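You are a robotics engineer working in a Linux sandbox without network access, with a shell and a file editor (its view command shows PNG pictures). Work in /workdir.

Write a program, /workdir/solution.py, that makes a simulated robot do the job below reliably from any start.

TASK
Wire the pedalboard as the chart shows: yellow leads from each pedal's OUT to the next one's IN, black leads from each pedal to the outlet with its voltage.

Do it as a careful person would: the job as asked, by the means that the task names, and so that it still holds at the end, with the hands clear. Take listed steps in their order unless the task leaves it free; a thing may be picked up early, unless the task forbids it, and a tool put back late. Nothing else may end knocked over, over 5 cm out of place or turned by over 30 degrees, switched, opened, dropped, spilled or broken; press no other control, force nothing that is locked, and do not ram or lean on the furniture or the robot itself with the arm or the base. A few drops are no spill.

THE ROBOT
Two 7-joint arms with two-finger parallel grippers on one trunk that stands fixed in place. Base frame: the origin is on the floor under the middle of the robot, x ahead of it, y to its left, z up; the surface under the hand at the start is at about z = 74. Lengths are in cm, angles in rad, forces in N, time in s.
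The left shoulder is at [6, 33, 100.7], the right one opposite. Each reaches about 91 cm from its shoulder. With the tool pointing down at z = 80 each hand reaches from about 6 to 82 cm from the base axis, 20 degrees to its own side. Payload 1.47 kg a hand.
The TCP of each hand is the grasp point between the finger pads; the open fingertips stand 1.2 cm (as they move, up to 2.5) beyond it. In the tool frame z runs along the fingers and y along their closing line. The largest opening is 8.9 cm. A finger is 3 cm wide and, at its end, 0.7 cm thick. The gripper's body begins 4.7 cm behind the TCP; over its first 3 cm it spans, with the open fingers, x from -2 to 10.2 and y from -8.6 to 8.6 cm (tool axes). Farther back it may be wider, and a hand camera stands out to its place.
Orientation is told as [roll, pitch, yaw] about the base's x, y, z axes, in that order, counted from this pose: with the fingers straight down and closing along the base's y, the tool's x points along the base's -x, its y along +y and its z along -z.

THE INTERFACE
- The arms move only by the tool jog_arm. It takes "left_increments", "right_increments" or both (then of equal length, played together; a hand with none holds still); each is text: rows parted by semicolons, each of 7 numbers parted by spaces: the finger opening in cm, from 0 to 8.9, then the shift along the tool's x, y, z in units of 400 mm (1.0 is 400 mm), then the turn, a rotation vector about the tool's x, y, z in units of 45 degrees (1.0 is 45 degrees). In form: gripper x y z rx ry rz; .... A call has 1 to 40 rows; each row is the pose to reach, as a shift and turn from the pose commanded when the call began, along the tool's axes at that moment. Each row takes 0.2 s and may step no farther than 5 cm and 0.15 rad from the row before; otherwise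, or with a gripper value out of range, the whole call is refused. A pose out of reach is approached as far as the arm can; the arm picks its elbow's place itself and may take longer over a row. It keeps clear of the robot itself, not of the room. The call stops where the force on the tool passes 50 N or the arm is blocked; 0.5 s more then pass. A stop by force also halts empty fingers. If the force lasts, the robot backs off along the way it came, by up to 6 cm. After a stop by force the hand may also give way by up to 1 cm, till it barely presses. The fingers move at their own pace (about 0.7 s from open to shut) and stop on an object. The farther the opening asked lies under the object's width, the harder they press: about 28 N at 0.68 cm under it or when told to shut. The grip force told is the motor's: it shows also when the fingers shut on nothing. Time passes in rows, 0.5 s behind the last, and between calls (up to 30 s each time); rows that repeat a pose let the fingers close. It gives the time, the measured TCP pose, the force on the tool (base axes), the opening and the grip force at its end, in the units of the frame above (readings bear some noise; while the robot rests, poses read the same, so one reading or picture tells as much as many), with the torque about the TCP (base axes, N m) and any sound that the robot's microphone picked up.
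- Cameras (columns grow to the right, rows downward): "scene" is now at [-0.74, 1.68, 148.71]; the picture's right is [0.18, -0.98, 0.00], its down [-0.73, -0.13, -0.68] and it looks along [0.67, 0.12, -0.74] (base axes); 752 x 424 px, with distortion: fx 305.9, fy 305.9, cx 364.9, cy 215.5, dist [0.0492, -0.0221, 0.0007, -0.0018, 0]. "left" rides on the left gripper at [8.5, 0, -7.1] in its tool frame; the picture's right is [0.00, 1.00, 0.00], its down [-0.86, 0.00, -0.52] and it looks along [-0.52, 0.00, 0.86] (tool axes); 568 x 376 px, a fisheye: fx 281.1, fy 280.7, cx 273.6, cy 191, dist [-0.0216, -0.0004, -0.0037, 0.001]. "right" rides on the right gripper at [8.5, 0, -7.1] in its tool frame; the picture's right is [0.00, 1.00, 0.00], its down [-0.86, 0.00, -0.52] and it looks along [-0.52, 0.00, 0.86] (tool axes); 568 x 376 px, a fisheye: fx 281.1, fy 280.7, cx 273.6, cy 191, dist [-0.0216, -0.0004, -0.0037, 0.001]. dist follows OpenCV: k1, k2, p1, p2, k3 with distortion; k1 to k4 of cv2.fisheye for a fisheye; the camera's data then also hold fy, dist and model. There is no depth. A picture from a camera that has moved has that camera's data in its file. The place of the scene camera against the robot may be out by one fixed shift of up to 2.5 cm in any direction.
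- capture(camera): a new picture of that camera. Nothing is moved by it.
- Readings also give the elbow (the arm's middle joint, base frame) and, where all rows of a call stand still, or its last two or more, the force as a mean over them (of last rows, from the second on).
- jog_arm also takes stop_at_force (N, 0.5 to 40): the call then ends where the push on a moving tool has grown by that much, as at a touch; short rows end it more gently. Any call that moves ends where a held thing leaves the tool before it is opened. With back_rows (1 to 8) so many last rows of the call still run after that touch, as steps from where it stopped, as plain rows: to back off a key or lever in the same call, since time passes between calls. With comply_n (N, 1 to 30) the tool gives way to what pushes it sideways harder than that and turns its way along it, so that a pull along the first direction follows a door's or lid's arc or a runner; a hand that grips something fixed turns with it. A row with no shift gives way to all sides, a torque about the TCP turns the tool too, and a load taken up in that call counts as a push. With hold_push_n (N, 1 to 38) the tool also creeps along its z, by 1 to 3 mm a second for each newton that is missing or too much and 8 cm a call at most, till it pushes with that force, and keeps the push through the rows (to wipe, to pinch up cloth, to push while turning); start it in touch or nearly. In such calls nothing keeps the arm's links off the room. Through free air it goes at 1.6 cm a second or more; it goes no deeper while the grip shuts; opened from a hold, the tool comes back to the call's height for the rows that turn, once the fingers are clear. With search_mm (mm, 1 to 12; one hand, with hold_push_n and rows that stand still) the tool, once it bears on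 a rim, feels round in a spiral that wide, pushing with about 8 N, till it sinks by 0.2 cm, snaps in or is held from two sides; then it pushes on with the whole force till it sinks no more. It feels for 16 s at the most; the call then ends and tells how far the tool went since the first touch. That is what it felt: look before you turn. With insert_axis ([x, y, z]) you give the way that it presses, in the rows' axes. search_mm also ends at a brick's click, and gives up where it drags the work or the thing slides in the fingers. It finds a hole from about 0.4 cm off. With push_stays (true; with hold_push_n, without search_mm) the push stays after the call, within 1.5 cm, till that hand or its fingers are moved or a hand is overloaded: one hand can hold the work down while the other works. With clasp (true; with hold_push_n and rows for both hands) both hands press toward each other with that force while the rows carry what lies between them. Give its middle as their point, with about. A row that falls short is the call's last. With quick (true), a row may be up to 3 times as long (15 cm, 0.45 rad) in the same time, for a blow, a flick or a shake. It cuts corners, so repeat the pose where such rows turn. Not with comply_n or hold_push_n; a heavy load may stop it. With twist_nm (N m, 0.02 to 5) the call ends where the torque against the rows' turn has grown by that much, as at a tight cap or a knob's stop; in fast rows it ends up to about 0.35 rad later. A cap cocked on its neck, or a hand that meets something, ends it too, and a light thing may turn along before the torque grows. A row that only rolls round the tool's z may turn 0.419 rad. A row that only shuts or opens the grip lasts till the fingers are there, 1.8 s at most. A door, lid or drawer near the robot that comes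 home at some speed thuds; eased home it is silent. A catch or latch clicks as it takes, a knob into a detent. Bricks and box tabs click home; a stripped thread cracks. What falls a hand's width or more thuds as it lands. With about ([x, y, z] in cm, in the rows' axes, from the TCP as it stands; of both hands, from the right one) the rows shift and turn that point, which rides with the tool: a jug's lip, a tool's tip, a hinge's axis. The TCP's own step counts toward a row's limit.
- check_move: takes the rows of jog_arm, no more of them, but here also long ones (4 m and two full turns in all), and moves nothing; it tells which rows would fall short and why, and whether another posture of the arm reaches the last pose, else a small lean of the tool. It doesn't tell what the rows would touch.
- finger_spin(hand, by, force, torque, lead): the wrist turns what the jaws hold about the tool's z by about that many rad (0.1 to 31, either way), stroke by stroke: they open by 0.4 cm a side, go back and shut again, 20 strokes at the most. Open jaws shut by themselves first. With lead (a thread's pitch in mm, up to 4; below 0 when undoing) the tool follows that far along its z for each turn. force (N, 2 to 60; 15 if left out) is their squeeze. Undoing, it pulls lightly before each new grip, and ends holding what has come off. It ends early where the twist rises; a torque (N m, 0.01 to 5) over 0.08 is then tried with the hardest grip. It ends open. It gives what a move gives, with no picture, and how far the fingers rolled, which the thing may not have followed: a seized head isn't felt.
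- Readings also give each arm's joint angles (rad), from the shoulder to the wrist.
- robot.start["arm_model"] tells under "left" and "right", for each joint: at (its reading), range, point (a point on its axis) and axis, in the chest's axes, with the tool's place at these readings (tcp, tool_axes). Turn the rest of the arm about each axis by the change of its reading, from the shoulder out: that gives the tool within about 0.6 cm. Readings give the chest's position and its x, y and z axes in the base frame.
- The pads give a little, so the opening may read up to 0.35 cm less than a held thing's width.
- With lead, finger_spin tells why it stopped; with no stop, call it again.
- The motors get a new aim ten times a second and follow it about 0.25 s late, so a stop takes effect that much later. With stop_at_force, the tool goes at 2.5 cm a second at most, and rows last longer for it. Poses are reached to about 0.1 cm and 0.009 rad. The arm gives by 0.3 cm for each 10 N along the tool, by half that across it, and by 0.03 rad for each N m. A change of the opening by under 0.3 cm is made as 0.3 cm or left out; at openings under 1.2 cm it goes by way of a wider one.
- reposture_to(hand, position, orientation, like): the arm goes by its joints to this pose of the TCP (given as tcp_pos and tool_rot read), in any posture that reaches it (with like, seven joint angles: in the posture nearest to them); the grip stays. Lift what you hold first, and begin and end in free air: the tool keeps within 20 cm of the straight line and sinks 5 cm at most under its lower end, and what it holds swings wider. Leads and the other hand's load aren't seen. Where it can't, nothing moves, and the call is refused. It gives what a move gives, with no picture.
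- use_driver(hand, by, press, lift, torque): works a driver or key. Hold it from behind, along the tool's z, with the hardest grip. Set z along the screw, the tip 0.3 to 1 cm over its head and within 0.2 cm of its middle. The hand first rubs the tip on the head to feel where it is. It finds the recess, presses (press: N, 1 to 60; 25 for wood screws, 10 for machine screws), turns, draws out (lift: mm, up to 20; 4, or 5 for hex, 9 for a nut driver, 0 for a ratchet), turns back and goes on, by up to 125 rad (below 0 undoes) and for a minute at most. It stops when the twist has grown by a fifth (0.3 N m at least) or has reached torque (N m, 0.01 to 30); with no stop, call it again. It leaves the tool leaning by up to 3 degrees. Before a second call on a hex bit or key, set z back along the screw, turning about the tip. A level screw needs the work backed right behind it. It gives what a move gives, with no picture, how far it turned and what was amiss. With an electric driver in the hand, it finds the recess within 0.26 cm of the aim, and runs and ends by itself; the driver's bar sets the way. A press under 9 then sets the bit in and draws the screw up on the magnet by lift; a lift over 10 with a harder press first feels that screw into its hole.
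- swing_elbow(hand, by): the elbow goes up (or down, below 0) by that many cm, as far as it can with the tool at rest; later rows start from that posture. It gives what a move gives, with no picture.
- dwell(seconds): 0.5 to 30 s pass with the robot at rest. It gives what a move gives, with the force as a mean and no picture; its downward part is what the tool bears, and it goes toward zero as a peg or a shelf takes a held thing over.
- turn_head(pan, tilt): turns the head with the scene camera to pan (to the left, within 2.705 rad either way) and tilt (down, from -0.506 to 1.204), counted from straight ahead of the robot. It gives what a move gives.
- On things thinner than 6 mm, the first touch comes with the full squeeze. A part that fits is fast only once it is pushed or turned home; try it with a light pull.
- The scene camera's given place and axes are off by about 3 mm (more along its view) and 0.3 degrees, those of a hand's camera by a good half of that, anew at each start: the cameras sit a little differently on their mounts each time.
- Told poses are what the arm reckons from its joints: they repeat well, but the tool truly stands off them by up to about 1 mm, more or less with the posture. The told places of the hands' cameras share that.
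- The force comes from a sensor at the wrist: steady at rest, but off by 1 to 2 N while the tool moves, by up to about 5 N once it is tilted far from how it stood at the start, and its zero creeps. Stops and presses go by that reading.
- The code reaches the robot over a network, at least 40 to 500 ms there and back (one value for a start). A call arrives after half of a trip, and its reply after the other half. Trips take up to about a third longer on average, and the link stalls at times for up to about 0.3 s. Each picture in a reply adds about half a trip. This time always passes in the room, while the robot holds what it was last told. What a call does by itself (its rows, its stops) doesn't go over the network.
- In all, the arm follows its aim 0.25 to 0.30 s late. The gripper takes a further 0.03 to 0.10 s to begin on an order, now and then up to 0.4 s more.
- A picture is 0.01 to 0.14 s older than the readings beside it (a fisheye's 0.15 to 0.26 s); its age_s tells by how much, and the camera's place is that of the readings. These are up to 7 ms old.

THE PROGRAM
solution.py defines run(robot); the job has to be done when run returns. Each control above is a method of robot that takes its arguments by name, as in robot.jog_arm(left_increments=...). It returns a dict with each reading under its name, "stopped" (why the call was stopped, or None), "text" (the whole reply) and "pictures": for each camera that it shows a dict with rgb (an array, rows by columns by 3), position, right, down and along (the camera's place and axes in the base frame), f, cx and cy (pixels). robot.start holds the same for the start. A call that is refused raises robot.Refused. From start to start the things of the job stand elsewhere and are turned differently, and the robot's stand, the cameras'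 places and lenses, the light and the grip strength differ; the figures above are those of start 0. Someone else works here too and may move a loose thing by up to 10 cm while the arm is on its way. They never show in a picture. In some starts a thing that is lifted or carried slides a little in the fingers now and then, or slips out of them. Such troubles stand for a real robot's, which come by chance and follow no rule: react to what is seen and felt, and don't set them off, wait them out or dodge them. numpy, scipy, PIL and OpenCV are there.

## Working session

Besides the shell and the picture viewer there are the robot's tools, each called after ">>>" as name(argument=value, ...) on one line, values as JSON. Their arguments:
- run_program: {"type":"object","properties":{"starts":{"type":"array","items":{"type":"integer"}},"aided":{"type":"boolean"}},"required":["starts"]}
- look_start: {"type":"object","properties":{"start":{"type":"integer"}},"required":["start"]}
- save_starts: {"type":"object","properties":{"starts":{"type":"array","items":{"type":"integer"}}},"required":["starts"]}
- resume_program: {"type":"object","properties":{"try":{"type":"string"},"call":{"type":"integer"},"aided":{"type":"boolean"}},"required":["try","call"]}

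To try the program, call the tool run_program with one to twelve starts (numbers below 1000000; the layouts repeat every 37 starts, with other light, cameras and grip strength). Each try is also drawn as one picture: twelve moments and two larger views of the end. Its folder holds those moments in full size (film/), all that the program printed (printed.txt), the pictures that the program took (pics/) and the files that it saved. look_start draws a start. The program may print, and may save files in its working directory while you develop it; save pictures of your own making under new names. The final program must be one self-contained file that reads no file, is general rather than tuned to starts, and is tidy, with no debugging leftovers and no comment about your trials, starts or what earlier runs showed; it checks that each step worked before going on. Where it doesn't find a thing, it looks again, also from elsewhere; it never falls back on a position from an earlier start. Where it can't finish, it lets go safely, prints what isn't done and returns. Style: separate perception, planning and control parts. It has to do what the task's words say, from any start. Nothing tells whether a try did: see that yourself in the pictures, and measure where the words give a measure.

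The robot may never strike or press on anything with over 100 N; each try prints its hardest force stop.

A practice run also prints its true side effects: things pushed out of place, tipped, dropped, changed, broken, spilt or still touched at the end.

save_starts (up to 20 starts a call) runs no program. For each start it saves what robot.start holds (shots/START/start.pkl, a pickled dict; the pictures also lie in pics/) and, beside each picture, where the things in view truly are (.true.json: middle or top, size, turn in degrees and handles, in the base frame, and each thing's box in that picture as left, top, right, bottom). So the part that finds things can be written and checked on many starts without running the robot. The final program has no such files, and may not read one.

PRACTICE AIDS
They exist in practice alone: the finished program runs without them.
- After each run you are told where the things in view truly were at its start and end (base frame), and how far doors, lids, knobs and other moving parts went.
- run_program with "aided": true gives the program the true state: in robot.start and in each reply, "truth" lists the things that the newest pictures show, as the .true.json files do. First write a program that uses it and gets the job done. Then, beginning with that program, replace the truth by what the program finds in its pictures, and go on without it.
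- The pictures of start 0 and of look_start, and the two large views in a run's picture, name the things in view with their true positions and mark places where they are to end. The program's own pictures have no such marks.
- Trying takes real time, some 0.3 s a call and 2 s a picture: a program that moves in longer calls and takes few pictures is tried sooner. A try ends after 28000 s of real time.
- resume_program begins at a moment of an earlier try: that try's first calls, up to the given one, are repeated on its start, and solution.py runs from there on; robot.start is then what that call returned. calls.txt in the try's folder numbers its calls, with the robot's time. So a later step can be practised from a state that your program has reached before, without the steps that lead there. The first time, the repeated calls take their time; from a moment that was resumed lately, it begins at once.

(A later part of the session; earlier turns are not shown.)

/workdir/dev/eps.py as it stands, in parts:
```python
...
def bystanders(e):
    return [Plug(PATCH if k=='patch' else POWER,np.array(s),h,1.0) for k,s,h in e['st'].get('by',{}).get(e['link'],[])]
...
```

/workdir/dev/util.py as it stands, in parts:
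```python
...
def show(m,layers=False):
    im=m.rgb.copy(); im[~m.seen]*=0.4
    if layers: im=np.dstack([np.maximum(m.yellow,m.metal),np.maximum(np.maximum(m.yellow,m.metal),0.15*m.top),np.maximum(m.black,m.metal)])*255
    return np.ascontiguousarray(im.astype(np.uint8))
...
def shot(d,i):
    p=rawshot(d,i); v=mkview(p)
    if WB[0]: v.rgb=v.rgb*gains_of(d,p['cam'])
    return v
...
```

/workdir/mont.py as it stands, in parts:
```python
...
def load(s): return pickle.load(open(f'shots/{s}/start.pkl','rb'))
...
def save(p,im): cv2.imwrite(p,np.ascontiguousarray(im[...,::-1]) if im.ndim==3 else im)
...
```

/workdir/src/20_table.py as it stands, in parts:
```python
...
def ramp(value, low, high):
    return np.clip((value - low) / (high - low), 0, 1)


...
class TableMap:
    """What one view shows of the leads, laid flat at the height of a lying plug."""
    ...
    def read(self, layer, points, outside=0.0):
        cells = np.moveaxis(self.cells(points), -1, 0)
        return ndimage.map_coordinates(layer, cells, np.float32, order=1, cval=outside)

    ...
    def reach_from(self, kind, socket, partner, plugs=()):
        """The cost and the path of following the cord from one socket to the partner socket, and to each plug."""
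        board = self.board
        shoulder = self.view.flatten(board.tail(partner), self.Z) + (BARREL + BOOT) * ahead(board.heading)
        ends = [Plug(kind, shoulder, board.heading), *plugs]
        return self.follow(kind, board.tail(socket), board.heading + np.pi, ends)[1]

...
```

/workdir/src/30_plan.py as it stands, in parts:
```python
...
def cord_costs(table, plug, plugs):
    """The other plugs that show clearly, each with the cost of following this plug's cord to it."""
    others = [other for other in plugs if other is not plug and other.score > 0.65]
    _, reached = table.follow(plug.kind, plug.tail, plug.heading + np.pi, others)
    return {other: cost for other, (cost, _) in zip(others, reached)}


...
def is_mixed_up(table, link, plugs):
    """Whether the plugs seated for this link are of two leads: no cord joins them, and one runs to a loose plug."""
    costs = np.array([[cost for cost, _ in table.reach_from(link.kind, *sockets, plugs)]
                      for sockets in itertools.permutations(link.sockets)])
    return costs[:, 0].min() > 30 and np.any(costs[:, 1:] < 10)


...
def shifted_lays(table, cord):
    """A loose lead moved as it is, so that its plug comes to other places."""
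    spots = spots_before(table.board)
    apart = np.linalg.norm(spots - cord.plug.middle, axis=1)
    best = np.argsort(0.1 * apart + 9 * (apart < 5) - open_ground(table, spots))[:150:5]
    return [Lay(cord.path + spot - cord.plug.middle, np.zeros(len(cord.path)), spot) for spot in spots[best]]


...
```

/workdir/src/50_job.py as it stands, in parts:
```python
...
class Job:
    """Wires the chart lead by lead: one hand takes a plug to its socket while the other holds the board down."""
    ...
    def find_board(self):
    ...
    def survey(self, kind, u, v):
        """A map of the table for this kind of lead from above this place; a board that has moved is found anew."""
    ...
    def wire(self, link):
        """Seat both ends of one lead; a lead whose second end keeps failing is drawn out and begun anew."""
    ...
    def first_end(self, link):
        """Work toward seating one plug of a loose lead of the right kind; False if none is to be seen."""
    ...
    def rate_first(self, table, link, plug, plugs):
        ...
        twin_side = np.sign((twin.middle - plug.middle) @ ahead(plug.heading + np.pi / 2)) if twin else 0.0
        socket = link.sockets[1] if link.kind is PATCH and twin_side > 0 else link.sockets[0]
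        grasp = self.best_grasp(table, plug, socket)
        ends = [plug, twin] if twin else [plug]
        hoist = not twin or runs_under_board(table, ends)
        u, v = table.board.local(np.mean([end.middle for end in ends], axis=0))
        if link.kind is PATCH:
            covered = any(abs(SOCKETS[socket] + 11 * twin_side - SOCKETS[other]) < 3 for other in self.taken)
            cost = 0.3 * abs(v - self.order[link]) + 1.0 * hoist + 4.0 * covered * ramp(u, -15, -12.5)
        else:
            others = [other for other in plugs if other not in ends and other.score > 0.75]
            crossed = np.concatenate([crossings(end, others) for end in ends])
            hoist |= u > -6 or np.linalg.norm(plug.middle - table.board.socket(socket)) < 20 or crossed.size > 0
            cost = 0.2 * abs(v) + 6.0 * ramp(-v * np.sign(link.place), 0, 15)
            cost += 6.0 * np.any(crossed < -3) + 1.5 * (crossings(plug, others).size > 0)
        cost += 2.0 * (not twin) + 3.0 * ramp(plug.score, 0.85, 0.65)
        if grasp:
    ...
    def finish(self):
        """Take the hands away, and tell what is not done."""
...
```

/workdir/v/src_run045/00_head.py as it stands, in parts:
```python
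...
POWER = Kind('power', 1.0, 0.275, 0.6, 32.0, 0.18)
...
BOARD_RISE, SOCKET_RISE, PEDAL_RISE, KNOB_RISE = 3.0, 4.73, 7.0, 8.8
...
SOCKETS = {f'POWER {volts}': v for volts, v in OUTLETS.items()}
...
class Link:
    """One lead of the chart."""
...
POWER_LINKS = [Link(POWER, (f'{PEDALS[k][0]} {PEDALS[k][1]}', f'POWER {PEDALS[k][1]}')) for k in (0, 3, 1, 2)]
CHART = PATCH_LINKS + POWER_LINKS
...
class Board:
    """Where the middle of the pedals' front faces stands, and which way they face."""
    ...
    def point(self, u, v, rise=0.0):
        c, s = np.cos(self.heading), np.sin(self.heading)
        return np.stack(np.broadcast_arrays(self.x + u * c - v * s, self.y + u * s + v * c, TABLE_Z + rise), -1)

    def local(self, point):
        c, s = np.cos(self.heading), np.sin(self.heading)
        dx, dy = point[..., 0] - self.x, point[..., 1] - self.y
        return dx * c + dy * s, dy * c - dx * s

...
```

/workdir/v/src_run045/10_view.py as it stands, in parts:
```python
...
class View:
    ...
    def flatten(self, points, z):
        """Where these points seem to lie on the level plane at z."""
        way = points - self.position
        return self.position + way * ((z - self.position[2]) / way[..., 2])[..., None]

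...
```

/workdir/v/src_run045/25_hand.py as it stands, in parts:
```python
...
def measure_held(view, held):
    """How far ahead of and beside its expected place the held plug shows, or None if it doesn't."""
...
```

```bash
cd /workdir && sed -n 275,305p src/50_job.py; dev/ln.sh 046_start281 0 200 200 | grep -v PUSH | grep -E "LINK|FIRST|TUG|HOVER|RUNIN|HOLD|SHIFT|MATES|CARRY|LANDING|MIXED|SETUP|grasp" | head -40; grep -h "HOLD" runs/04[0-6]_*/log.txt | awk '{for(i=1;i<=NF;i++) if($i=="HOLD") print $(i+1)}' | sort -n | uniq -c | tr '\n' ';'
```

```text
    def pick(self, arm, grasp):
        """Look again from just above the plug, then take it; gives the hold, or None."""
        self.go(arm, grasp.pose)
        if not arm.move(grasp.pose.risen(HOVER_RISE), opening=2.8):
            return None
        table = TableMap(arm.look(), self.board)
        plug = table.find_again(grasp.plug)
        close = plug and plan_grasp(table, plug, grasp.socket, arm, self.taken)
        log('HOVER', [] if not plug else (plug.shoulder - grasp.plug.shoulder, round(plug.heading - grasp.plug.heading, 2), round(plug.score, 2)), close and (close.crowding, close.opening, close.pose.tilt))  #DEV
        if not close:
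            return None
        run, crowding = plan_run_in(table, close, arm, self.taken)
        if not self.missed(grasp.plug) and (crowding > CROWDED or shows_moved(table.view, self.board)):
            return None
        pose = replace(close.pose, heading=grasp.pose.heading + wrap(close.pose.heading - grasp.pose.heading))
        if not arm.come_round(pose, close.opening, run):
            return None
        arm.grip(0.0)
        shoulder = (plug.shoulder - arm.pose.at) @ arm.axes
        held = Held(plug.kind, np.array([shoulder[0], arm.camera_bias, shoulder[2]]), arm.pose.tilt)
        held = self.check_hold(arm, held, arm.look())
        if not held or not 1.72 < held.shoulder[0] < 3.0:
            arm.let_go(plug.kind)
            return None
        return held

    @staticmethod
    def check_hold(arm, held, view):
        """The hold as this view of the hand's camera shows it, or None if the plug is not in the fingers."""
        seen = abs(arm.gap - 2 * held.kind.radius) < 0.25 and measure_held(view, held)
        log('HOLD', arm.gap, held.shoulder, np.array(seen))  #DEV
SETUP ('FUZZ 9V', 'POWER 9V')
FIRST 4 [-3.84 35.19] -3.11 twin [-3.74 31.19] cost 8.22 None [8.2, 8.2, 8.4, 8.4]
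TUG ('left', array([-4.74, 35.17]), array([-8., 38.]), np.float64(3.1748655814580333), np.float64(3.1748655814580333), np.float64(1.9584024401592202), 0.0, 'PLUG')
 SHIFT [-0.16 -0.01 0.]
SETUP ('FUZZ 9V', 'POWER 9V')
FIRST 4 [-6.88 37.94] -3.12 twin [-3.81 31.16] cost 7.23 ('left', 'FUZZ 9V', np.float64(0.008403361344537815), np.True_) [7.2, 8.4, 8.5, 9.7]
HOVER (array([-0.08, -0.08, 0.]), np.float64(0.01), np.float32(0.98)) (np.float64(0.004201680672268907), 2.4, 0.1)
 RUNIN [[0.08, 0.0, 0.0], [0.03, 2.4, 0.0], [0.05, 3.8, 0.0]]
HOLD 1.33 [2.22 0. 2.37] [-0.02 0.16]
CARRY hoist True
LANDING [-15. -6.]
HOLD 1.15 [2.2 0.08 2.37] [0.08 -0.]
SETUP ('POWER 9V', 'PHASER 18V')
FIRST 6 [-5.33 -28.51] -2.77 twin [-3.99 -32.33] cost 15.71 None [15.7]
TUG ('right', array([-4.33, -28.12]), array([-14.58, -30.23]), np.float64(-2.7668336158474824), np.float64(-2.7668336158474824), np.float64(4.3234243657394185), -0.25, 'PLUG')
 SHIFT [-0.19 -0.19 0.]
SETUP ('POWER 9V', 'PHASER 18V')
FIRST 6 [-15.39 -30.53] -2.78 twin [-15.61 -37.2] cost 14.25 ('right', 'POWER 9V', np.float64(0.09243697478991597), np.True_) [14.2]
HOVER (array([-0.2 , -0.05, 0.]), np.float64(-0.02), np.float32(0.97)) (np.float64(0.0), 2.4, 0.1)
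 RUNIN [[0.0, 0.0, 0.0], [0.03, 2.4, 0.0], [0.05, 3.8, 0.0]]
HOLD 1.18 [2.15 0. 2.33] [-0.02 -0.]
CARRY hoist True
LANDING [-19. -22.]
HOLD 1.18 [2.13 -0. 2.33] [-0.12 0.1]
LINK ('PHASER 18V', 'POWER 18V') attempt 0 empty ['PHASER 18V', 'POWER 18V']
FIRST 2 [-16.51 -3.27] -2.02 twin None cost 6.77 ('left', 'PHASER 18V', np.float64(0.20168067226890757), np.True_) [6.8]
HOVER (array([0.08, 0.23, 0.]), np.float64(-0.1), np.float32(0.95)) (np.float64(0.13025210084033614), 2.2, 0.1)
 RUNIN [[0.23, 0.0, 0.13], [0.27, 2.4, 0.15], [0.28, 3.8, 0.16]]
LINK ('PHASER 18V', 'POWER 18V') attempt 1 empty ['PHASER 18V', 'POWER 18V']
FIRST 2 [-16.5 -3.25] -2.01 twin None cost 7.76 ('left', 'PHASER 18V', np.float64(0.20168067226890757), np.True_) [7.8]
HOVER (array([0.1 , 0.19, 0.]), np.float64(-0.08), np.float32(0.94)) (np.float64(0.14705882352941177), 2.0, 0.1)
 RUNIN [[0.25, 0.0, 0.15], [0.27, 2.4, 0.15], [0.31, 3.8, 0.18]]
LINK ('PHASER 18V', 'POWER 18V') attempt 2 empty ['PHASER 18V', 'POWER 18V']
FIRST 2 [-16.55 -3.16] -2.02 twin None cost 8.76 ('left', 'PHASER 18V', np.float64(0.20588235294117646), np.True_) [8.8]
TUG ('left', array([-20.79, -3.23]), array([-14.19, -1.76]), np.float64(-1.5476082825096036), np.float64(-1.5476082825096036), np.float64(4.3905855106407365), 0.0, '')
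 SHIFT [0.2 0. 0.]
LINK ('PHASER 18V', 'POWER 18V') attempt 3 empty ['PHASER 18V', 'POWER 18V']
FIRST 3 [-16.84 -2.07] -1.89 twin None cost 14.87 ('left', 'PHASER 18V', np.float64(0.226890756302521), np.True_) [14.9, 16.4]
HOVER (array([-0.43, -1.36, 0.]), np.float64(0.03), np.float32(0.94)) (np.float64(0.27310924369747897), 2.4, 0.1)
 RUNIN [[0.36, 0.0, 0.27], [0.36, 2.4, 0.18], [0.32, 3.8, 0.16]]
      1 0.22;     29 1.15;     23 1.16;     53 1.18;     98 1.19;    273 1.20;     75 1.21;     15 1.22;      1 1.24;      1 1.33;      2 1.35;     20 1.36;     16 1.37;     88 1.39;    177 1.40;    134 1.41;
```

```bash
cd /workdir && python - <<'EOF'
import re
p='src/50_job.py'; s=open(p).read()
s=s.replace("seen = abs(arm.gap - 2 * held.kind.radius) < 0.25 and measure_held(view, held)","seen = -0.25 < arm.gap - 2 * held.kind.radius < 0.08 and measure_held(view, held)")
s=s.replace("or None if the plug is not in the fingers.\"\"\"","or None unless the plug alone is in the fingers.\"\"\"")
s=s.replace("ramp(u, -15, -12.5)","ramp(u, -14, -12)")
open(p,'w').write(s)
p='src/30_plan.py'; s=open(p).read()
s=s.replace("9 * (apart < 5)","9 * (apart < 7.5)")
open(p,'w').write(s)
EOF
cat dev/t_mix.py; cat dev/util.py; dev/ln.sh 046_start284 0 400 200 | grep -v PUSH | grep -E "LINK|FIRST|TUG|MATES|CARRY|LANDING|MIXED|SETUP|grasp" | head -40; cat runs/046_start284/states.txt | cut -c1-400 | head
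```

```text
from dev.util import *
import re,os
from multiprocessing import Pool
def log(*a): pass
def cases(d):
    t=open(f'runs/{d}/log.txt').read(); out=[]; board=None; done=[]; link=None; first=False
    for l in t.splitlines():
        m=re.match(r'BOARD \[\s*(\S+)\s+(\S+)\s+(\S+?)\s*\]',l)
        if m: board=Board(float(m[1]),float(m[2]),float(m[3])/100)
        m=re.match(r"LINK \('(\w+ \w+)', '(\w+ \w+)'\) attempt (\d+) empty (\[.*\])",l)
        if m:
            link=next(x for x in CHART if x.sockets==(m[1],m[2])); first=m[4].count("'")==4
            if m[4]=='[]' and link not in done: done.append(link)
        if l.startswith(('FIRST','END')): first=False
        m=re.search(r'\[shot (\d+) ',l)
        if m and first: out.append((d,int(m[1]),board,link,[x for x in done if x.kind is link.kind]))
    return [c for c in out if c[4]]
def work(c):
    d,i,board,link,done=c
    kind=PATCH if link.kind.name=='patch' else POWER
    v=shot(d,i)
    if abs(tilt_of(v)-0.33)>0.05: return []
    m=TableMap(v,board); taken=[s for x in done for s in x.sockets]
    seated=v.flatten(np.reshape([board.point(u,SOCKETS[s],SOCKET_RISE) for s in taken for u in (-1.3,-2.6)],(-1,3)),m.Z)
    plugs=[p for p in m.plugs(kind) if p.score>0.65 and np.all(np.linalg.norm(seated-p.middle,axis=1)>(1.2 if p.score>0.85 else 2))]
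    res=[]
    if not plugs: return res
    for x in done:
        row=[]
        for a,b in (x.sockets,x.sockets[::-1]):
            end=Plug(kind,v.flatten(board.tail(b),m.Z)+(BARREL+BOOT)*ahead(board.heading),board.heading)
            r=[c for c,_ in m.follow(kind,board.tail(a),board.heading+np.pi,[end]+plugs)[1]]
            row+=[r[0],min(r[1:])]
        res.append((d,i,link.sockets[0],x.sockets[0],np.round(row,0)))
    return res
if __name__=='__main__':
    ds=[os.path.basename(d) for p in sys.argv[1:] for d in sorted(glob.glob(f'runs/{p}*'))]
    cs=[c for d in ds for c in cases(d)]
    print(len(cs))
    with Pool(2) as P: R=[r for rs in P.map(work,cs,4) for r in rs]
    pickle.dump(R,open('dev/mix.pkl','wb'))
    for r in R:
        if min(r[4][1],r[4][3])<22: print(*r)
    print(len(R))
import sys,pickle,glob,json,time,types
sys.path.insert(0,'/workdir')
from mont import mont,save
for f in sorted(glob.glob('/workdir/src/*.py')): exec(compile(open(f).read(),f,'exec'))
np.set_printoptions(precision=2,suppress=True,linewidth=200)
def mkview(p):
    st=p['state']; h=p['cam']
    return View(p,np.array(st[h+'_tcp_pos']),tool_axes(st[h+'_tool_rot']),st[h+'_finger_gap'])
def shots(d): return pickle.load(open(f'/workdir/runs/{d}/shots.pkl','rb'))
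def truth(s):
    th={}
    for c in ['scene','left','right']:
        for t in json.load(open(f'/workdir/shots/{s%37}/pics/000_{c}.true.json'))['things']: th[(t['name'],tuple(t['centre']))]=t
    return list(th.values())
def show(m,layers=False):
    im=m.rgb.copy(); im[~m.seen]*=0.4
    if layers: im=np.dstack([np.maximum(m.yellow,m.metal),np.maximum(np.maximum(m.yellow,m.metal),0.15*m.top),np.maximum(m.black,m.metal)])*255
    return np.ascontiguousarray(im.astype(np.uint8))
def pt(m,p): return tuple(int(round(v)) for v in m.cells(np.asarray(p))[::-1])
def drawplug(im,m,p,col=(255,0,0)):
    s=ahead(p.heading+np.pi/2)*(p.kind.radius+0.3)
    cv2.polylines(im,[np.array([pt(m,q) for q in (p.along(-2.6)+s,p.shoulder+s,p.along(p.kind.pin+0.5),p.shoulder-s,p.along(-2.6)-s)])],True,col,1)
def up(im): return np.ascontiguousarray(im[::-1,::-1])
def rawshot(d,i): return pickle.load(open(f'/workdir/runs/{d}/shot{i:03d}.pkl','rb'))
WB=[True]
@functools.lru_cache(None)
def gains_of(d,cam):
    for e in [d]+[x.split('/')[-1] for x in sorted(glob.glob('/workdir/runs/*_'+d.split('_')[1]))[::-1]]:
        try:
            if not open(f'/workdir/runs/{e}/log.txt').read(50).lstrip().startswith('1 '): continue
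            for i in (0,1):
                p=rawshot(e,i)
                if p['cam']==cam: return white_balance(mkview(p))
        except FileNotFoundError: pass
    return np.ones(3,np.float32)
def shot(d,i):
    p=rawshot(d,i); v=mkview(p)
    if WB[0]: v.rgb=v.rgb*gains_of(d,p['cam'])
    return v
def nshots(d): return len(glob.glob(f'/workdir/runs/{d}/shot[0-9]*.pkl'))
def allshots(d): return [shot(d,i) for i in range(nshots(d))]
def tilt_of(v): return np.arcsin(v.axes[2,0])
SETUP ('FUZZ 9V', 'POWER 9V')
FIRST 4 [-9.5 23.28] -2.85 twin [-8.39 19.45] cost 4.51 ('left', 'FUZZ 9V', np.float64(0.0), np.True_) [4.5, 4.5, 7.5, 9.5]
CARRY hoist True
LANDING [-19. -4.]
SETUP ('POWER 9V', 'PHASER 18V')
FIRST 3 [-20.39 38.99] 2.85 twin [-21.57 35.1] cost 7.61 ('left', 'POWER 9V', np.float64(0.0), np.True_) [7.6, 9.6]
CARRY hoist False
LINK ('PHASER 18V', 'POWER 18V') attempt 0 empty ['PHASER 18V', 'POWER 18V']
FIRST 2 [-17.28 31.22] 1.67 twin [-17.83 1.18] cost 4.33 ('left', 'PHASER 18V', np.float64(0.06722689075630252), np.True_) [4.3, 5.5]
CARRY hoist False
LINK ('PHASER 18V', 'POWER 18V') attempt 1 empty ['POWER 18V']
 MATES 35.50 expected 0 [([-17.9, 1.3], -1.5, 0.99, 173.7, 0.0)]
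 MATES 34.00 expected 0 [([-17.8, 1.3], -1.5, 0.98, 145.6, 0.0)]
 MATES 35.50 expected 0 [([-18.0, 1.4], -1.5, 1.0, 197.9, 0.0), ([-12.1, -21.1], -2.3, 0.91, 910.4, -16.1)]
 MATES 35.50 expected 0 [([-18.0, 1.4], -1.5, 0.99, 211.0, 0.0)]
 grasp ('left', np.float64(0.0), np.True_, np.float64(0.23347078244908118))
CARRY hoist False
LINK ('PHASER 18V', 'POWER 18V') attempt 2 empty []
LINK ('FUZZ 9V', 'POWER 9V') attempt 0 empty []
{'call': 84, 'board': (67.45411005235633, 3.059508065480186, 0.005626490603902015), 'taken': ['FUZZ 9V', 'POWER 9V'], 'snapped': ['FUZZ 9V', 'POWER 9V'], 'sides': {'FUZZ 9V': -1.0}, 'parked': ['right'], 'order': [(0, 17.2), (1, 0.0), (2, -17.2), (3, 30.0), (4, -30.0), (5, 30.0), (6, -30.0)], 'by': {0: [], 1: [], 2: [], 3: [('power', [44.56, 38.45, 74.6], 2.862), ('power', [45.7, 42.25, 74.6], 2.87
{'call': 120, 'board': (67.47553226382742, 3.0153774434554106, 0.005558279073171381), 'taken': ['FUZZ 9V', 'PHASER 18V', 'POWER 9V'], 'snapped': ['FUZZ 9V', 'PHASER 18V', 'POWER 9V'], 'sides': {'FUZZ 9V': -1.0}, 'parked': ['right'], 'order': [(0, 17.2), (1, 0.0), (2, -17.2), (3, 30.0), (4, -30.0), (5, 30.0), (6, -30.0)], 'by': {0: [], 1: [], 2: [], 3: [('power', [44.56, 38.45, 74.6], 2.862), ('pow
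{'call': 160, 'board': (67.4371247189136, 3.085499314976945, 0.004021948618757835), 'taken': ['FUZZ 9V', 'PHASER 18V', 'POWER 18V', 'POWER 9V'], 'snapped': ['FUZZ 9V', 'PHASER 18V', 'POWER 18V', 'POWER 9V'], 'sides': {'FUZZ 9V': -1.0}, 'parked': ['right'], 'order': [(0, 17.2), (1, 0.0), (2, -17.2), (3, 30.0), (4, -30.0), (5, 30.0), (6, -30.0)], 'by': {0: [], 1: [], 2: [], 3: [('power', [44.56, 38.
{'call': 160, 'board': (67.4371247189136, 3.085499314976945, 0.004021948618757835), 'taken': ['FUZZ 9V', 'PHASER 18V', 'POWER 18V', 'POWER 9V'], 'snapped': ['FUZZ 9V', 'PHASER 18V', 'POWER 18V', 'POWER 9V'], 'sides': {'FUZZ 9V': -1.0}, 'parked': ['right'], 'order': [(0, 17.2), (1, 0.0), (2, -17.2), (3, 30.0), (4, -30.0), (5, 30.0), (6, -30.0)], 'by': {0: [], 1: [], 2: [], 3: [('power', [44.56, 38.
```

```bash
cd /workdir && cat > dev/t_m2.py <<'EOF'
from dev.util import *
def log(*a): pass
d='046_start284'
board=Board(67.454,3.06,0.0056)
v=shot(d,10); m=TableMap(v,board)
taken=['FUZZ 9V','POWER 9V']
seated=v.flatten(np.reshape([board.point(u,SOCKETS[s],SOCKET_RISE) for s in taken for u in (-1.3,-2.6)],(-1,3)),m.Z)
plugs=[p for p in m.plugs(POWER) if p.score>0.65 and np.all(np.linalg.norm(seated-p.middle,axis=1)>2)]
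print([np.array(board.local(p.middle)) for p in plugs])
im=show(m)
for a,b in (taken,taken[::-1]):
    r=m.reach_from(POWER,a,b,plugs); print(a,[round(float(c),1) for c,_ in r])
    for (c,p),col in zip(r,[(255,0,0),(0,255,0),(0,0,255)]):
        if c<40: cv2.polylines(im,[np.array([pt(m,q) for q in p])],False,col,1)
print([ {k:round(float(c),1) for k,c in enumerate(cord_costs(m,p,plugs).values())} for p in plugs])
save(cv2.resize(up(im),None,fx=1.5,fy=1.5),'v/a.png') if 0 else cv2.imwrite('v/a.png',cv2.resize(up(im),None,fx=1.5,fy=1.5)[:,:,::-1])
R=pickle.load(open('dev/mix.pkl','rb'))
print(len(R))
for r in R:
    if r[4][1]+r[4][3]<45 or min(r[4][1],r[4][3])<12: print(*r)
EOF
python -m dev.t_m2
```

```text
[array([-17.8 ,   1.49]), array([-17.26,  31.2 ])]
FUZZ 9V [4.6, 5.3, 13.2]
POWER 9V [4.3, 37.2, 1.5]
[{0: 8.1}, {0: 8.1}]
435
045_start280 21 DELAY OUT FUZZ OUT [ 2. 21.  2. 16.]
045_start280 117 DELAY 12V REVERB 24V [ 4. 52.  4. 11.]
045_start280 121 DELAY 12V REVERB 24V [ 5. 43.  4. 11.]
045_start280 123 DELAY 12V REVERB 24V [ 4. 47.  4. 10.]
045_start280 125 DELAY 12V REVERB 24V [ 3. 48.  4. 10.]
045_start280 127 DELAY 12V REVERB 24V [ 4. 48.  4. 10.]
045_start280 129 DELAY 12V REVERB 24V [ 4. 60.  4. 11.]
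045_start280 131 DELAY 12V REVERB 24V [ 4. 41.  4. 10.]
045_start280 133 DELAY 12V REVERB 24V [ 4. 42.  4. 11.]
045_start280 135 DELAY 12V REVERB 24V [ 4. 44.  4. 11.]
045_start280 137 DELAY 12V REVERB 24V [ 4. 36.  4. 11.]
045_start280 139 DELAY 12V REVERB 24V [ 4. 41.  4. 10.]
045_start281 43 REVERB 24V FUZZ 9V [ 50.  25. 296.  11.]
045_start281 45 REVERB 24V FUZZ 9V [ 47.  25. 352.   9.]
045_start281 53 PHASER 18V FUZZ 9V [107.  10. 105.  10.]
045_start281 58 PHASER 18V FUZZ 9V [103.   9. 100.   3.]
045_start281 63 PHASER 18V FUZZ 9V [666.   4.  92.   3.]
045_start281 68 PHASER 18V FUZZ 9V [657.   3. 206.   3.]
045_start281 73 PHASER 18V FUZZ 9V [51.  3. 33.  6.]
045_start281 78 PHASER 18V FUZZ 9V [670.   3. 124.   7.]
045_start281 83 PHASER 18V FUZZ 9V [42.  4. 28.  6.]
045_start282 19 DELAY OUT FUZZ OUT [ 3.  9.  3. 14.]
045_start284 21 DELAY OUT FUZZ OUT [ 3. 15.  3. 17.]
045_start286 24 PHASER OUT DELAY OUT [3. 3. 3. 2.]
045_start286 56 DELAY 12V REVERB 24V [  6.   9.   7. 243.]
045_start287 69 DELAY 12V FUZZ 9V [ 28.  30. 603.  13.]
045_start287 69 DELAY 12V REVERB 24V [ 6. 68.  6. 10.]
045_start287 69 DELAY 12V PHASER 18V [15. 20. 19. 17.]
045_start295 11 DELAY OUT FUZZ OUT [ 3. 17.  3. 16.]
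045_start295 63 DELAY 12V REVERB 24V [ 7. 11.  7. 10.]
041_start234 54 PHASER 18V FUZZ 9V [ 8. 10.  9. 22.]
041_start234 56 PHASER 18V FUZZ 9V [ 8. 12.  8. 23.]
041_start234 58 PHASER 18V FUZZ 9V [11.  9. 11. 16.]
041_start234 60 PHASER 18V FUZZ 9V [11. 10. 10. 17.]
041_start234 62 PHASER 18V FUZZ 9V [10. 13. 11. 16.]
041_start234 64 PHASER 18V FUZZ 9V [ 9. 12.  9. 15.]
041_start236 62 DELAY 12V REVERB 24V [ 6. 10.  5. 25.]
041_start236 64 DELAY 12V REVERB 24V [ 5.  7.  5. 19.]
041_start241 64 DELAY 12V REVERB 24V [ 9. 10.  9. 19.]
041_start241 66 DELAY 12V REVERB 24V [12. 16. 11. 17.]
041_start241 68 DELAY 12V REVERB 24V [10. 10. 11.  8.]
041_start241 72 DELAY 12V PHASER 18V [ 9. 22.  9. 16.]
041_start241 73 DELAY 12V REVERB 24V [11.  9. 11. 16.]
041_start241 75 DELAY 12V REVERB 24V [12. 14. 11. 16.]
041_start241 76 DELAY 12V REVERB 24V [12. 14. 11. 16.]
041_start241 78 DELAY 12V REVERB 24V [11. 14. 11. 16.]
041_start241 80 DELAY 12V REVERB 24V [12. 14. 11. 16.]
041_start241 82 DELAY 12V REVERB 24V [12.  5. 12. 14.]
041_start241 84 DELAY 12V REVERB 24V [11.  7. 11. 14.]
041_start241 86 DELAY 12V REVERB 24V [11.  8. 12. 15.]
041_start242 11 DELAY OUT FUZZ OUT [ 3. 20.  3. 17.]
041_start248 53 DELAY 12V FUZZ 9V [ 25.  25. 527.  15.]
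041_start248 53 DELAY 12V REVERB 24V [ 5. 28.  5. 15.]
041_start248 53 DELAY 12V PHASER 18V [19. 21. 67. 19.]
041_start252 47 PHASER 18V FUZZ 9V [331.  13.  13.  14.]
041_start252 49 PHASER 18V FUZZ 9V [331.  15.  12.  14.]
041_start252 51 PHASER 18V FUZZ 9V [333.  12.  12.  15.]
041_start252 53 PHASER 18V FUZZ 9V [335.  13.  13.  15.]
041_start252 55 PHASER 18V FUZZ 9V [13. 10. 13. 12.]
041_start253 24 PHASER OUT DELAY OUT [ 3. 10.  3.  6.]
041_start253 26 PHASER OUT DELAY OUT [ 3. 10.  3.  6.]
041_start255 19 DELAY OUT FUZZ OUT [ 2. 16.  3. 16.]
035_start136 21 DELAY OUT FUZZ OUT [ 3. 14.  3. 17.]
035_start136 58 PHASER 18V REVERB 24V [216. 217. 419.  11.]
035_start136 60 PHASER 18V REVERB 24V [ 21.  20. 312.   9.]
035_start136 119 FUZZ 9V FUZZ 9V [ 22. 182. 111.   6.]
035_start136 119 FUZZ 9V PHASER 18V [20.  8.  9. 11.]
035_start136 122 FUZZ 9V FUZZ 9V [ 23. 227. 110.   6.]
035_start136 122 FUZZ 9V PHASER 18V [20.  8. 21. 11.]
035_start136 147 FUZZ 9V FUZZ 9V [ 24. 241. 116.   8.]
035_start136 147 FUZZ 9V PHASER 18V [22. 10. 14. 14.]
035_start136 153 FUZZ 9V FUZZ 9V [ 23. 205.  79.   8.]
035_start136 153 FUZZ 9V PHASER 18V [23. 10. 22. 13.]
035_start136 155 FUZZ 9V PHASER 18V [22. 17. 14. 18.]
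035_start136 159 FUZZ 9V PHASER 18V [21. 21. 22. 20.]
035_start136 164 FUZZ 9V PHASER 18V [21. 21. 14. 22.]
035_start136 211 FUZZ 9V FUZZ 9V [ 6. 46.  7.  9.]
035_start136 211 FUZZ 9V PHASER 18V [20. 13. 19. 11.]
035_start136 213 FUZZ 9V FUZZ 9V [ 6. 50.  7.  9.]
035_start136 213 FUZZ 9V PHASER 18V [19. 13. 20. 12.]
035_start136 218 FUZZ 9V PHASER 18V [19. 20. 19. 22.]
```

```bash
cd /workdir && python - <<'EOF'
p='src/30_plan.py'; s=open(p).read()
s=s.replace('''no cord joins them, and one runs to a loose plug."""''','''no cord joins them, and each runs to a loose plug."""''')
s=s.replace("return costs[:, 0].min() > 30 and np.any(costs[:, 1:] < 10)","return costs[:, 0].min() > 30 and np.any(costs[:, 1:] < 12, axis=1).all()")
open(p,'w').write(s)
EOF
cat > dev/e62.py <<'EOF'
def run(robot):
    job = Job(robot)
    job.find_board()
    job.TRIES = 5
    job.order.update({link: 30 * np.sign(link.place) for link in POWER_LINKS})
    fake = Link(POWER, ('POWER 9V', 'PHASER 18V'))
    job.order[fake], job.bystanders[fake] = 30, []
    for link in (CHART[3], fake):
        for _ in range(4):
            if link.sockets[0] not in job.taken:
                log('SETUP', link.sockets)
                job.first_end(link)
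    del job.order[fake], job.bystanders[fake]
    job.wire(CHART[5])
    job.wire(CHART[3])
    log('END'); [job.survey(None, -17, v) for v in (12, -12)]
    job.finish()
EOF
python build.py dev/e62.py && python dev/lint.py | head; awk 'length>120' src/*.py | grep -v DEV
```

```text
unused def restore
unused import os
log( 182 def log(*a):
log( 189 pickle.dump(p, open(f'shot{_N[0]:03d}.pkl', 'wb')); log(f'  [shot {_N[0]} call {_CALLS[0]}]'); _N[0]
log( 195 log(f'  {_CALLS[0]} {arm.hand[0]} {what}{n} t{r["t"]:.0f} r{time.time()-_T0:.0f}', p.at, 'err', p.at
log( 667 log('DROOP', excess, droop)  #DEV
log( 814 log('  RUNIN', np.array(options).round(2).tolist())  #DEV
log( 861 log('  MATES', len(shown) / 2, 'expected', len(expected), [(np.array(table.board.local(p.middle)).ro
log( 1238 log('REFUSED', why); _CALLS[0] += 1  #DEV
log( 1315 log('  PUSH', short, force, self.pose.tilt - home.tilt, self.pose.heading - home.heading, self.gap, 
```

>>> run_program(starts=[281,22,3,7])

```text
start 281: the program ran to its end; ended at 629 s after 226 calls; force stops 0; side effects: none; picture: runs/047_start281/film.png
truly, at the start (base frame, cm): patch lead middle [46.7, 27.4, 74.3]; patch plug middle [40.9, 35.0, 74.7], turned 6.0 degrees; patch plug middle [44.5, 36.7, 74.7], turned -11.0 degrees; patch lead middle [45.3, 3.0, 74.3]; patch plug middle [40.4, 11.2, 74.7], turned 0.0 degrees; patch plug middle [44.2, 12.5, 74.7], turned -18.0 degrees; patch lead middle [53.2, -16.5, 74.3]; patch plug middle [50.8, -8.6, 74.7], turned 16.0 degrees; patch plug middle [54.5, -7.0, 74.7], turned -148.0 degrees; power lead middle [66.9, 51.6, 74.2]; power plug middle [57.8, 47.0, 74.6], turned 100.0 degrees; power plug middle [56.8, 50.9, 74.6], turned 101.0 degrees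; power lead middle [66.7, 41.7, 74.3]; power plug middle [56.9, 39.3, 74.6], turned 75.0 degrees; power plug middle [56.7, 43.3, 74.6], turned -23.0 degrees; power lead middle [65.6, -21.0, 74.2]
truly, at the end (base frame, cm): patch lead middle [46.5, 26.5, 74.3]; patch plug middle [41.0, 34.3, 74.7], turned -25.0 degrees; patch plug middle [42.5, 34.7, 74.7], turned 33.0 degrees; patch lead middle [45.3, 3.0, 74.3]; patch plug middle [40.4, 11.2, 74.7], turned -38.0 degrees; patch plug middle [44.2, 12.5, 74.7], turned 3.0 degrees; patch lead middle [53.2, -16.5, 74.3]; patch plug middle [50.8, -8.6, 74.7], turned 16.0 degrees; patch plug middle [54.5, -7.0, 74.7], turned -148.0 degrees; power lead middle [51.4, 17.6, 83.1]; power plug middle [59.0, 12.8, 78.7], turned -98.0 degrees; power plug middle [59.1, 20.0, 78.7], turned -90.0 degrees; power lead middle [52.5, 18.3, 75.2]; power plug middle [47.9, 1.9, 75.1], turned -4.0 degrees; power plug middle [59.1, 30.4, 78.7], turned -108.0 degrees; power lead middle [65.6, -21.0, 74.2]
Not done: the patch lead from FUZZ OUT to PHASER IN.
Not done: the patch lead from PHASER OUT to DELAY IN.
Not done: the patch lead from DELAY OUT to REVERB IN.
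Not done: the power lead from REVERB 24V to POWER 24V.
Not done: the power lead from PHASER 18V to POWER 18V.
Not done: the power lead from DELAY 12V to POWER 12V.

start 22: the program ran to its end; ended at 500 s after 210 calls; force stops 0; side effects: none; picture: runs/047_start22/film.png
truly, at the start (base frame, cm): patch lead middle [46.7, 27.4, 74.3]; patch plug middle [40.9, 35.0, 74.7], turned 6.0 degrees; patch plug middle [44.5, 36.7, 74.7], turned -11.0 degrees; patch lead middle [45.3, 3.0, 74.3]; patch plug middle [40.4, 11.2, 74.7], turned 0.0 degrees; patch plug middle [44.2, 12.5, 74.7], turned -18.0 degrees; patch lead middle [53.2, -16.5, 74.3]; patch plug middle [50.8, -8.6, 74.7], turned 16.0 degrees; patch plug middle [54.5, -7.0, 74.7], turned -148.0 degrees; power lead middle [66.9, 51.6, 74.2]; power plug middle [57.8, 47.0, 74.6], turned 100.0 degrees; power plug middle [56.8, 50.9, 74.6], turned 101.0 degrees; power lead middle [66.7, 41.7, 74.3]; power plug middle [56.9, 39.3, 74.6], turned 75.0 degrees; power plug middle [56.7, 43.3, 74.6], turned -23.0 degrees; power lead middle [65.6, -21.0, 74.2]
truly, at the end (base frame, cm): patch lead middle [46.6, 27.3, 74.3]; patch plug middle [40.9, 35.0, 74.7], turned -86.0 degrees; patch plug middle [44.3, 36.5, 74.7], turned -6.0 degrees; patch lead middle [51.4, -10.1, 74.3]; patch plug middle [43.6, -4.4, 74.7], turned -20.0 degrees; patch plug middle [46.5, -1.9, 74.7], turned 15.0 degrees; patch lead middle [54.1, -17.9, 74.3]; patch plug middle [58.2, -11.3, 74.7], turned -42.0 degrees; patch plug middle [59.8, -10.3, 74.7], turned -159.0 degrees; power lead middle [49.5, 16.4, 76.7]; power plug middle [59.0, 12.7, 78.7], turned -91.0 degrees; power plug middle [59.0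, 20.0, 78.7], turned 86.0 degrees; power lead middle [51.1, 19.6, 77.9]; power plug middle [59.1, 9.6, 78.8], turned -108.0 degrees; power plug middle [59.1, 30.4, 78.7], turned 95.0 degrees; power lead middle [65.6, -21.0, 74.2]
Not done: the patch lead from FUZZ OUT to PHASER IN.
Not done: the patch lead from PHASER OUT to DELAY IN.
Not done: the patch lead from DELAY OUT to REVERB IN.
Not done: the power lead from REVERB 24V to POWER 24V.
Not done: the power lead from DELAY 12V to POWER 12V.

start 3: the program ran to its end; ended at 568 s after 267 calls; force stops 0; side effects: none; picture: runs/047_start3/film.png
truly, at the start (base frame, cm): patch lead middle [54.2, 35.5, 74.3]; patch plug middle [52.2, 44.0, 74.7], turned 4.0 degrees; patch plug middle [56.0, 45.1, 74.7], turned -118.0 degrees; patch lead middle [47.8, 2.3, 74.3]; patch plug middle [49.9, 11.6, 74.7], turned -38.0 degrees; patch plug middle [53.6, 9.9, 74.7], turned -32.0 degrees; patch lead middle [49.0, -13.2, 74.3]; patch plug middle [44.8, -5.4, 74.7], turned 17.0 degrees; patch plug middle [48.3, -3.5, 74.8], turned -14.0 degrees; power lead middle [76.4, 54.9, 74.2]; power plug middle [67.8, 49.6, 74.6], turned 93.0 degrees; power plug middle [66.4, 53.3, 74.6], turned -22.0 degrees; power lead middle [67.9, 34.6, 74.2]; power plug middle [57.8, 34.2, 74.6], turned 79.0 degrees; power plug middle [58.5, 38.0, 74.6], turned -89.0 degrees; power lead middle [62.0, -8.9, 74.2]
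truly, at the end (base frame, cm): patch lead middle [54.2, 35.5, 74.3]; patch plug middle [52.2, 44.0, 74.7], turned -11.0 degrees; patch plug middle [55.9, 45.0, 74.7], turned -75.0 degrees; patch lead middle [47.8, 2.3, 74.3]; patch plug middle [49.9, 11.6, 74.7], turned 168.0 degrees; patch plug middle [53.6, 9.9, 74.7], turned -32.0 degrees; patch lead middle [49.0, -13.2, 74.3]; patch plug middle [44.8, -5.4, 74.7], turned 17.0 degrees; patch plug middle [48.3, -3.5, 74.8], turned -14.0 degrees; power lead middle [58.5, 19.5, 81.9]; power plug middle [63.6, 24.4, 78.7], turned 91.0 degrees; power plug middle [63.7, 14.1, 78.7], turned -100.0 degrees; power lead middle [55.2, 26.2, 76.7]; power plug middle [63.5, 34.8, 78.7], turned 123.0 degrees; power plug middle [63.6, 17.1, 78.8], turned 90.0 degrees; power lead middle [62.0, -8.9, 74.2]
Not done: the patch lead from FUZZ OUT to PHASER IN.
Not done: the patch lead from PHASER OUT to DELAY IN.
Not done: the patch lead from DELAY OUT to REVERB IN.
Not done: the power lead from REVERB 24V to POWER 24V.
Not done: the power lead from DELAY 12V to POWER 12V.

start 7: the program ran to its end; ended at 414 s after 160 calls; force stops 0; side effects: none; picture: runs/047_start7/film.png
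truly, at the start (base frame, cm): patch lead middle [54.1, 32.9, 74.3]; patch plug middle [49.8, 41.5, 74.7], turned -5.0 degrees; patch plug middle [53.7, 42.5, 74.7], turned -22.0 degrees; patch lead middle [58.3, -2.9, 74.3]; patch plug middle [58.7, 6.7, 74.7], turned -32.0 degrees; patch plug middle [62.6, 5.7, 74.7], turned -23.0 degrees; patch lead middle [57.2, -14.4, 74.3]; patch plug middle [50.2, -7.9, 74.7], turned 13.0 degrees; patch plug middle [53.5, -5.6, 74.7], turned 3.0 degrees; power lead middle [63.2, 52.6, 74.3]; power plug middle [53.1, 52.3, 74.6], turned 63.0 degrees; power plug middle [53.8, 56.2, 74.6], turned -36.0 degrees; power lead middle [72.1, 38.2, 74.3]; power plug middle [62.5, 34.8, 74.6], turned 81.0 degrees; power plug middle [62.0, 38.8, 74.6], turned -20.0 degrees; power lead middle [69.9, -12.1, 74.2]
truly, at the end (base frame, cm): patch lead middle [53.7, 32.8, 74.3]; patch plug middle [49.5, 41.3, 74.7], turned -106.0 degrees; patch plug middle [50.9, 41.6, 74.7], turned 18.0 degrees; patch lead middle [58.3, -2.9, 74.3]; patch plug middle [58.7, 6.7, 74.7], turned -32.0 degrees; patch plug middle [62.6, 5.7, 74.7], turned -23.0 degrees; patch lead middle [57.2, -14.4, 74.3]; patch plug middle [50.2, -7.9, 74.7], turned 13.0 degrees; patch plug middle [53.5, -5.6, 74.7], turned 3.0 degrees; power lead middle [63.9, 23.5, 76.2]; power plug middle [70.3, 25.4, 78.7], turned 89.0 degrees; power plug middle [69.8, 18.1, 78.7], turned -97.0 degrees; power lead middle [62.9, 25.9, 77.2]; power plug middle [69.6, 15.0, 78.7], turned -95.0 degrees; power plug middle [71.2, 35.7, 78.7], turned 9.0 degrees; power lead middle [69.9, -12.1, 74.2]
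Not done: the patch lead from FUZZ OUT to PHASER IN.
Not done: the patch lead from PHASER OUT to DELAY IN.
Not done: the patch lead from DELAY OUT to REVERB IN.
Not done: the power lead from REVERB 24V to POWER 24V.
Not done: the power lead from DELAY 12V to POWER 12V.
```

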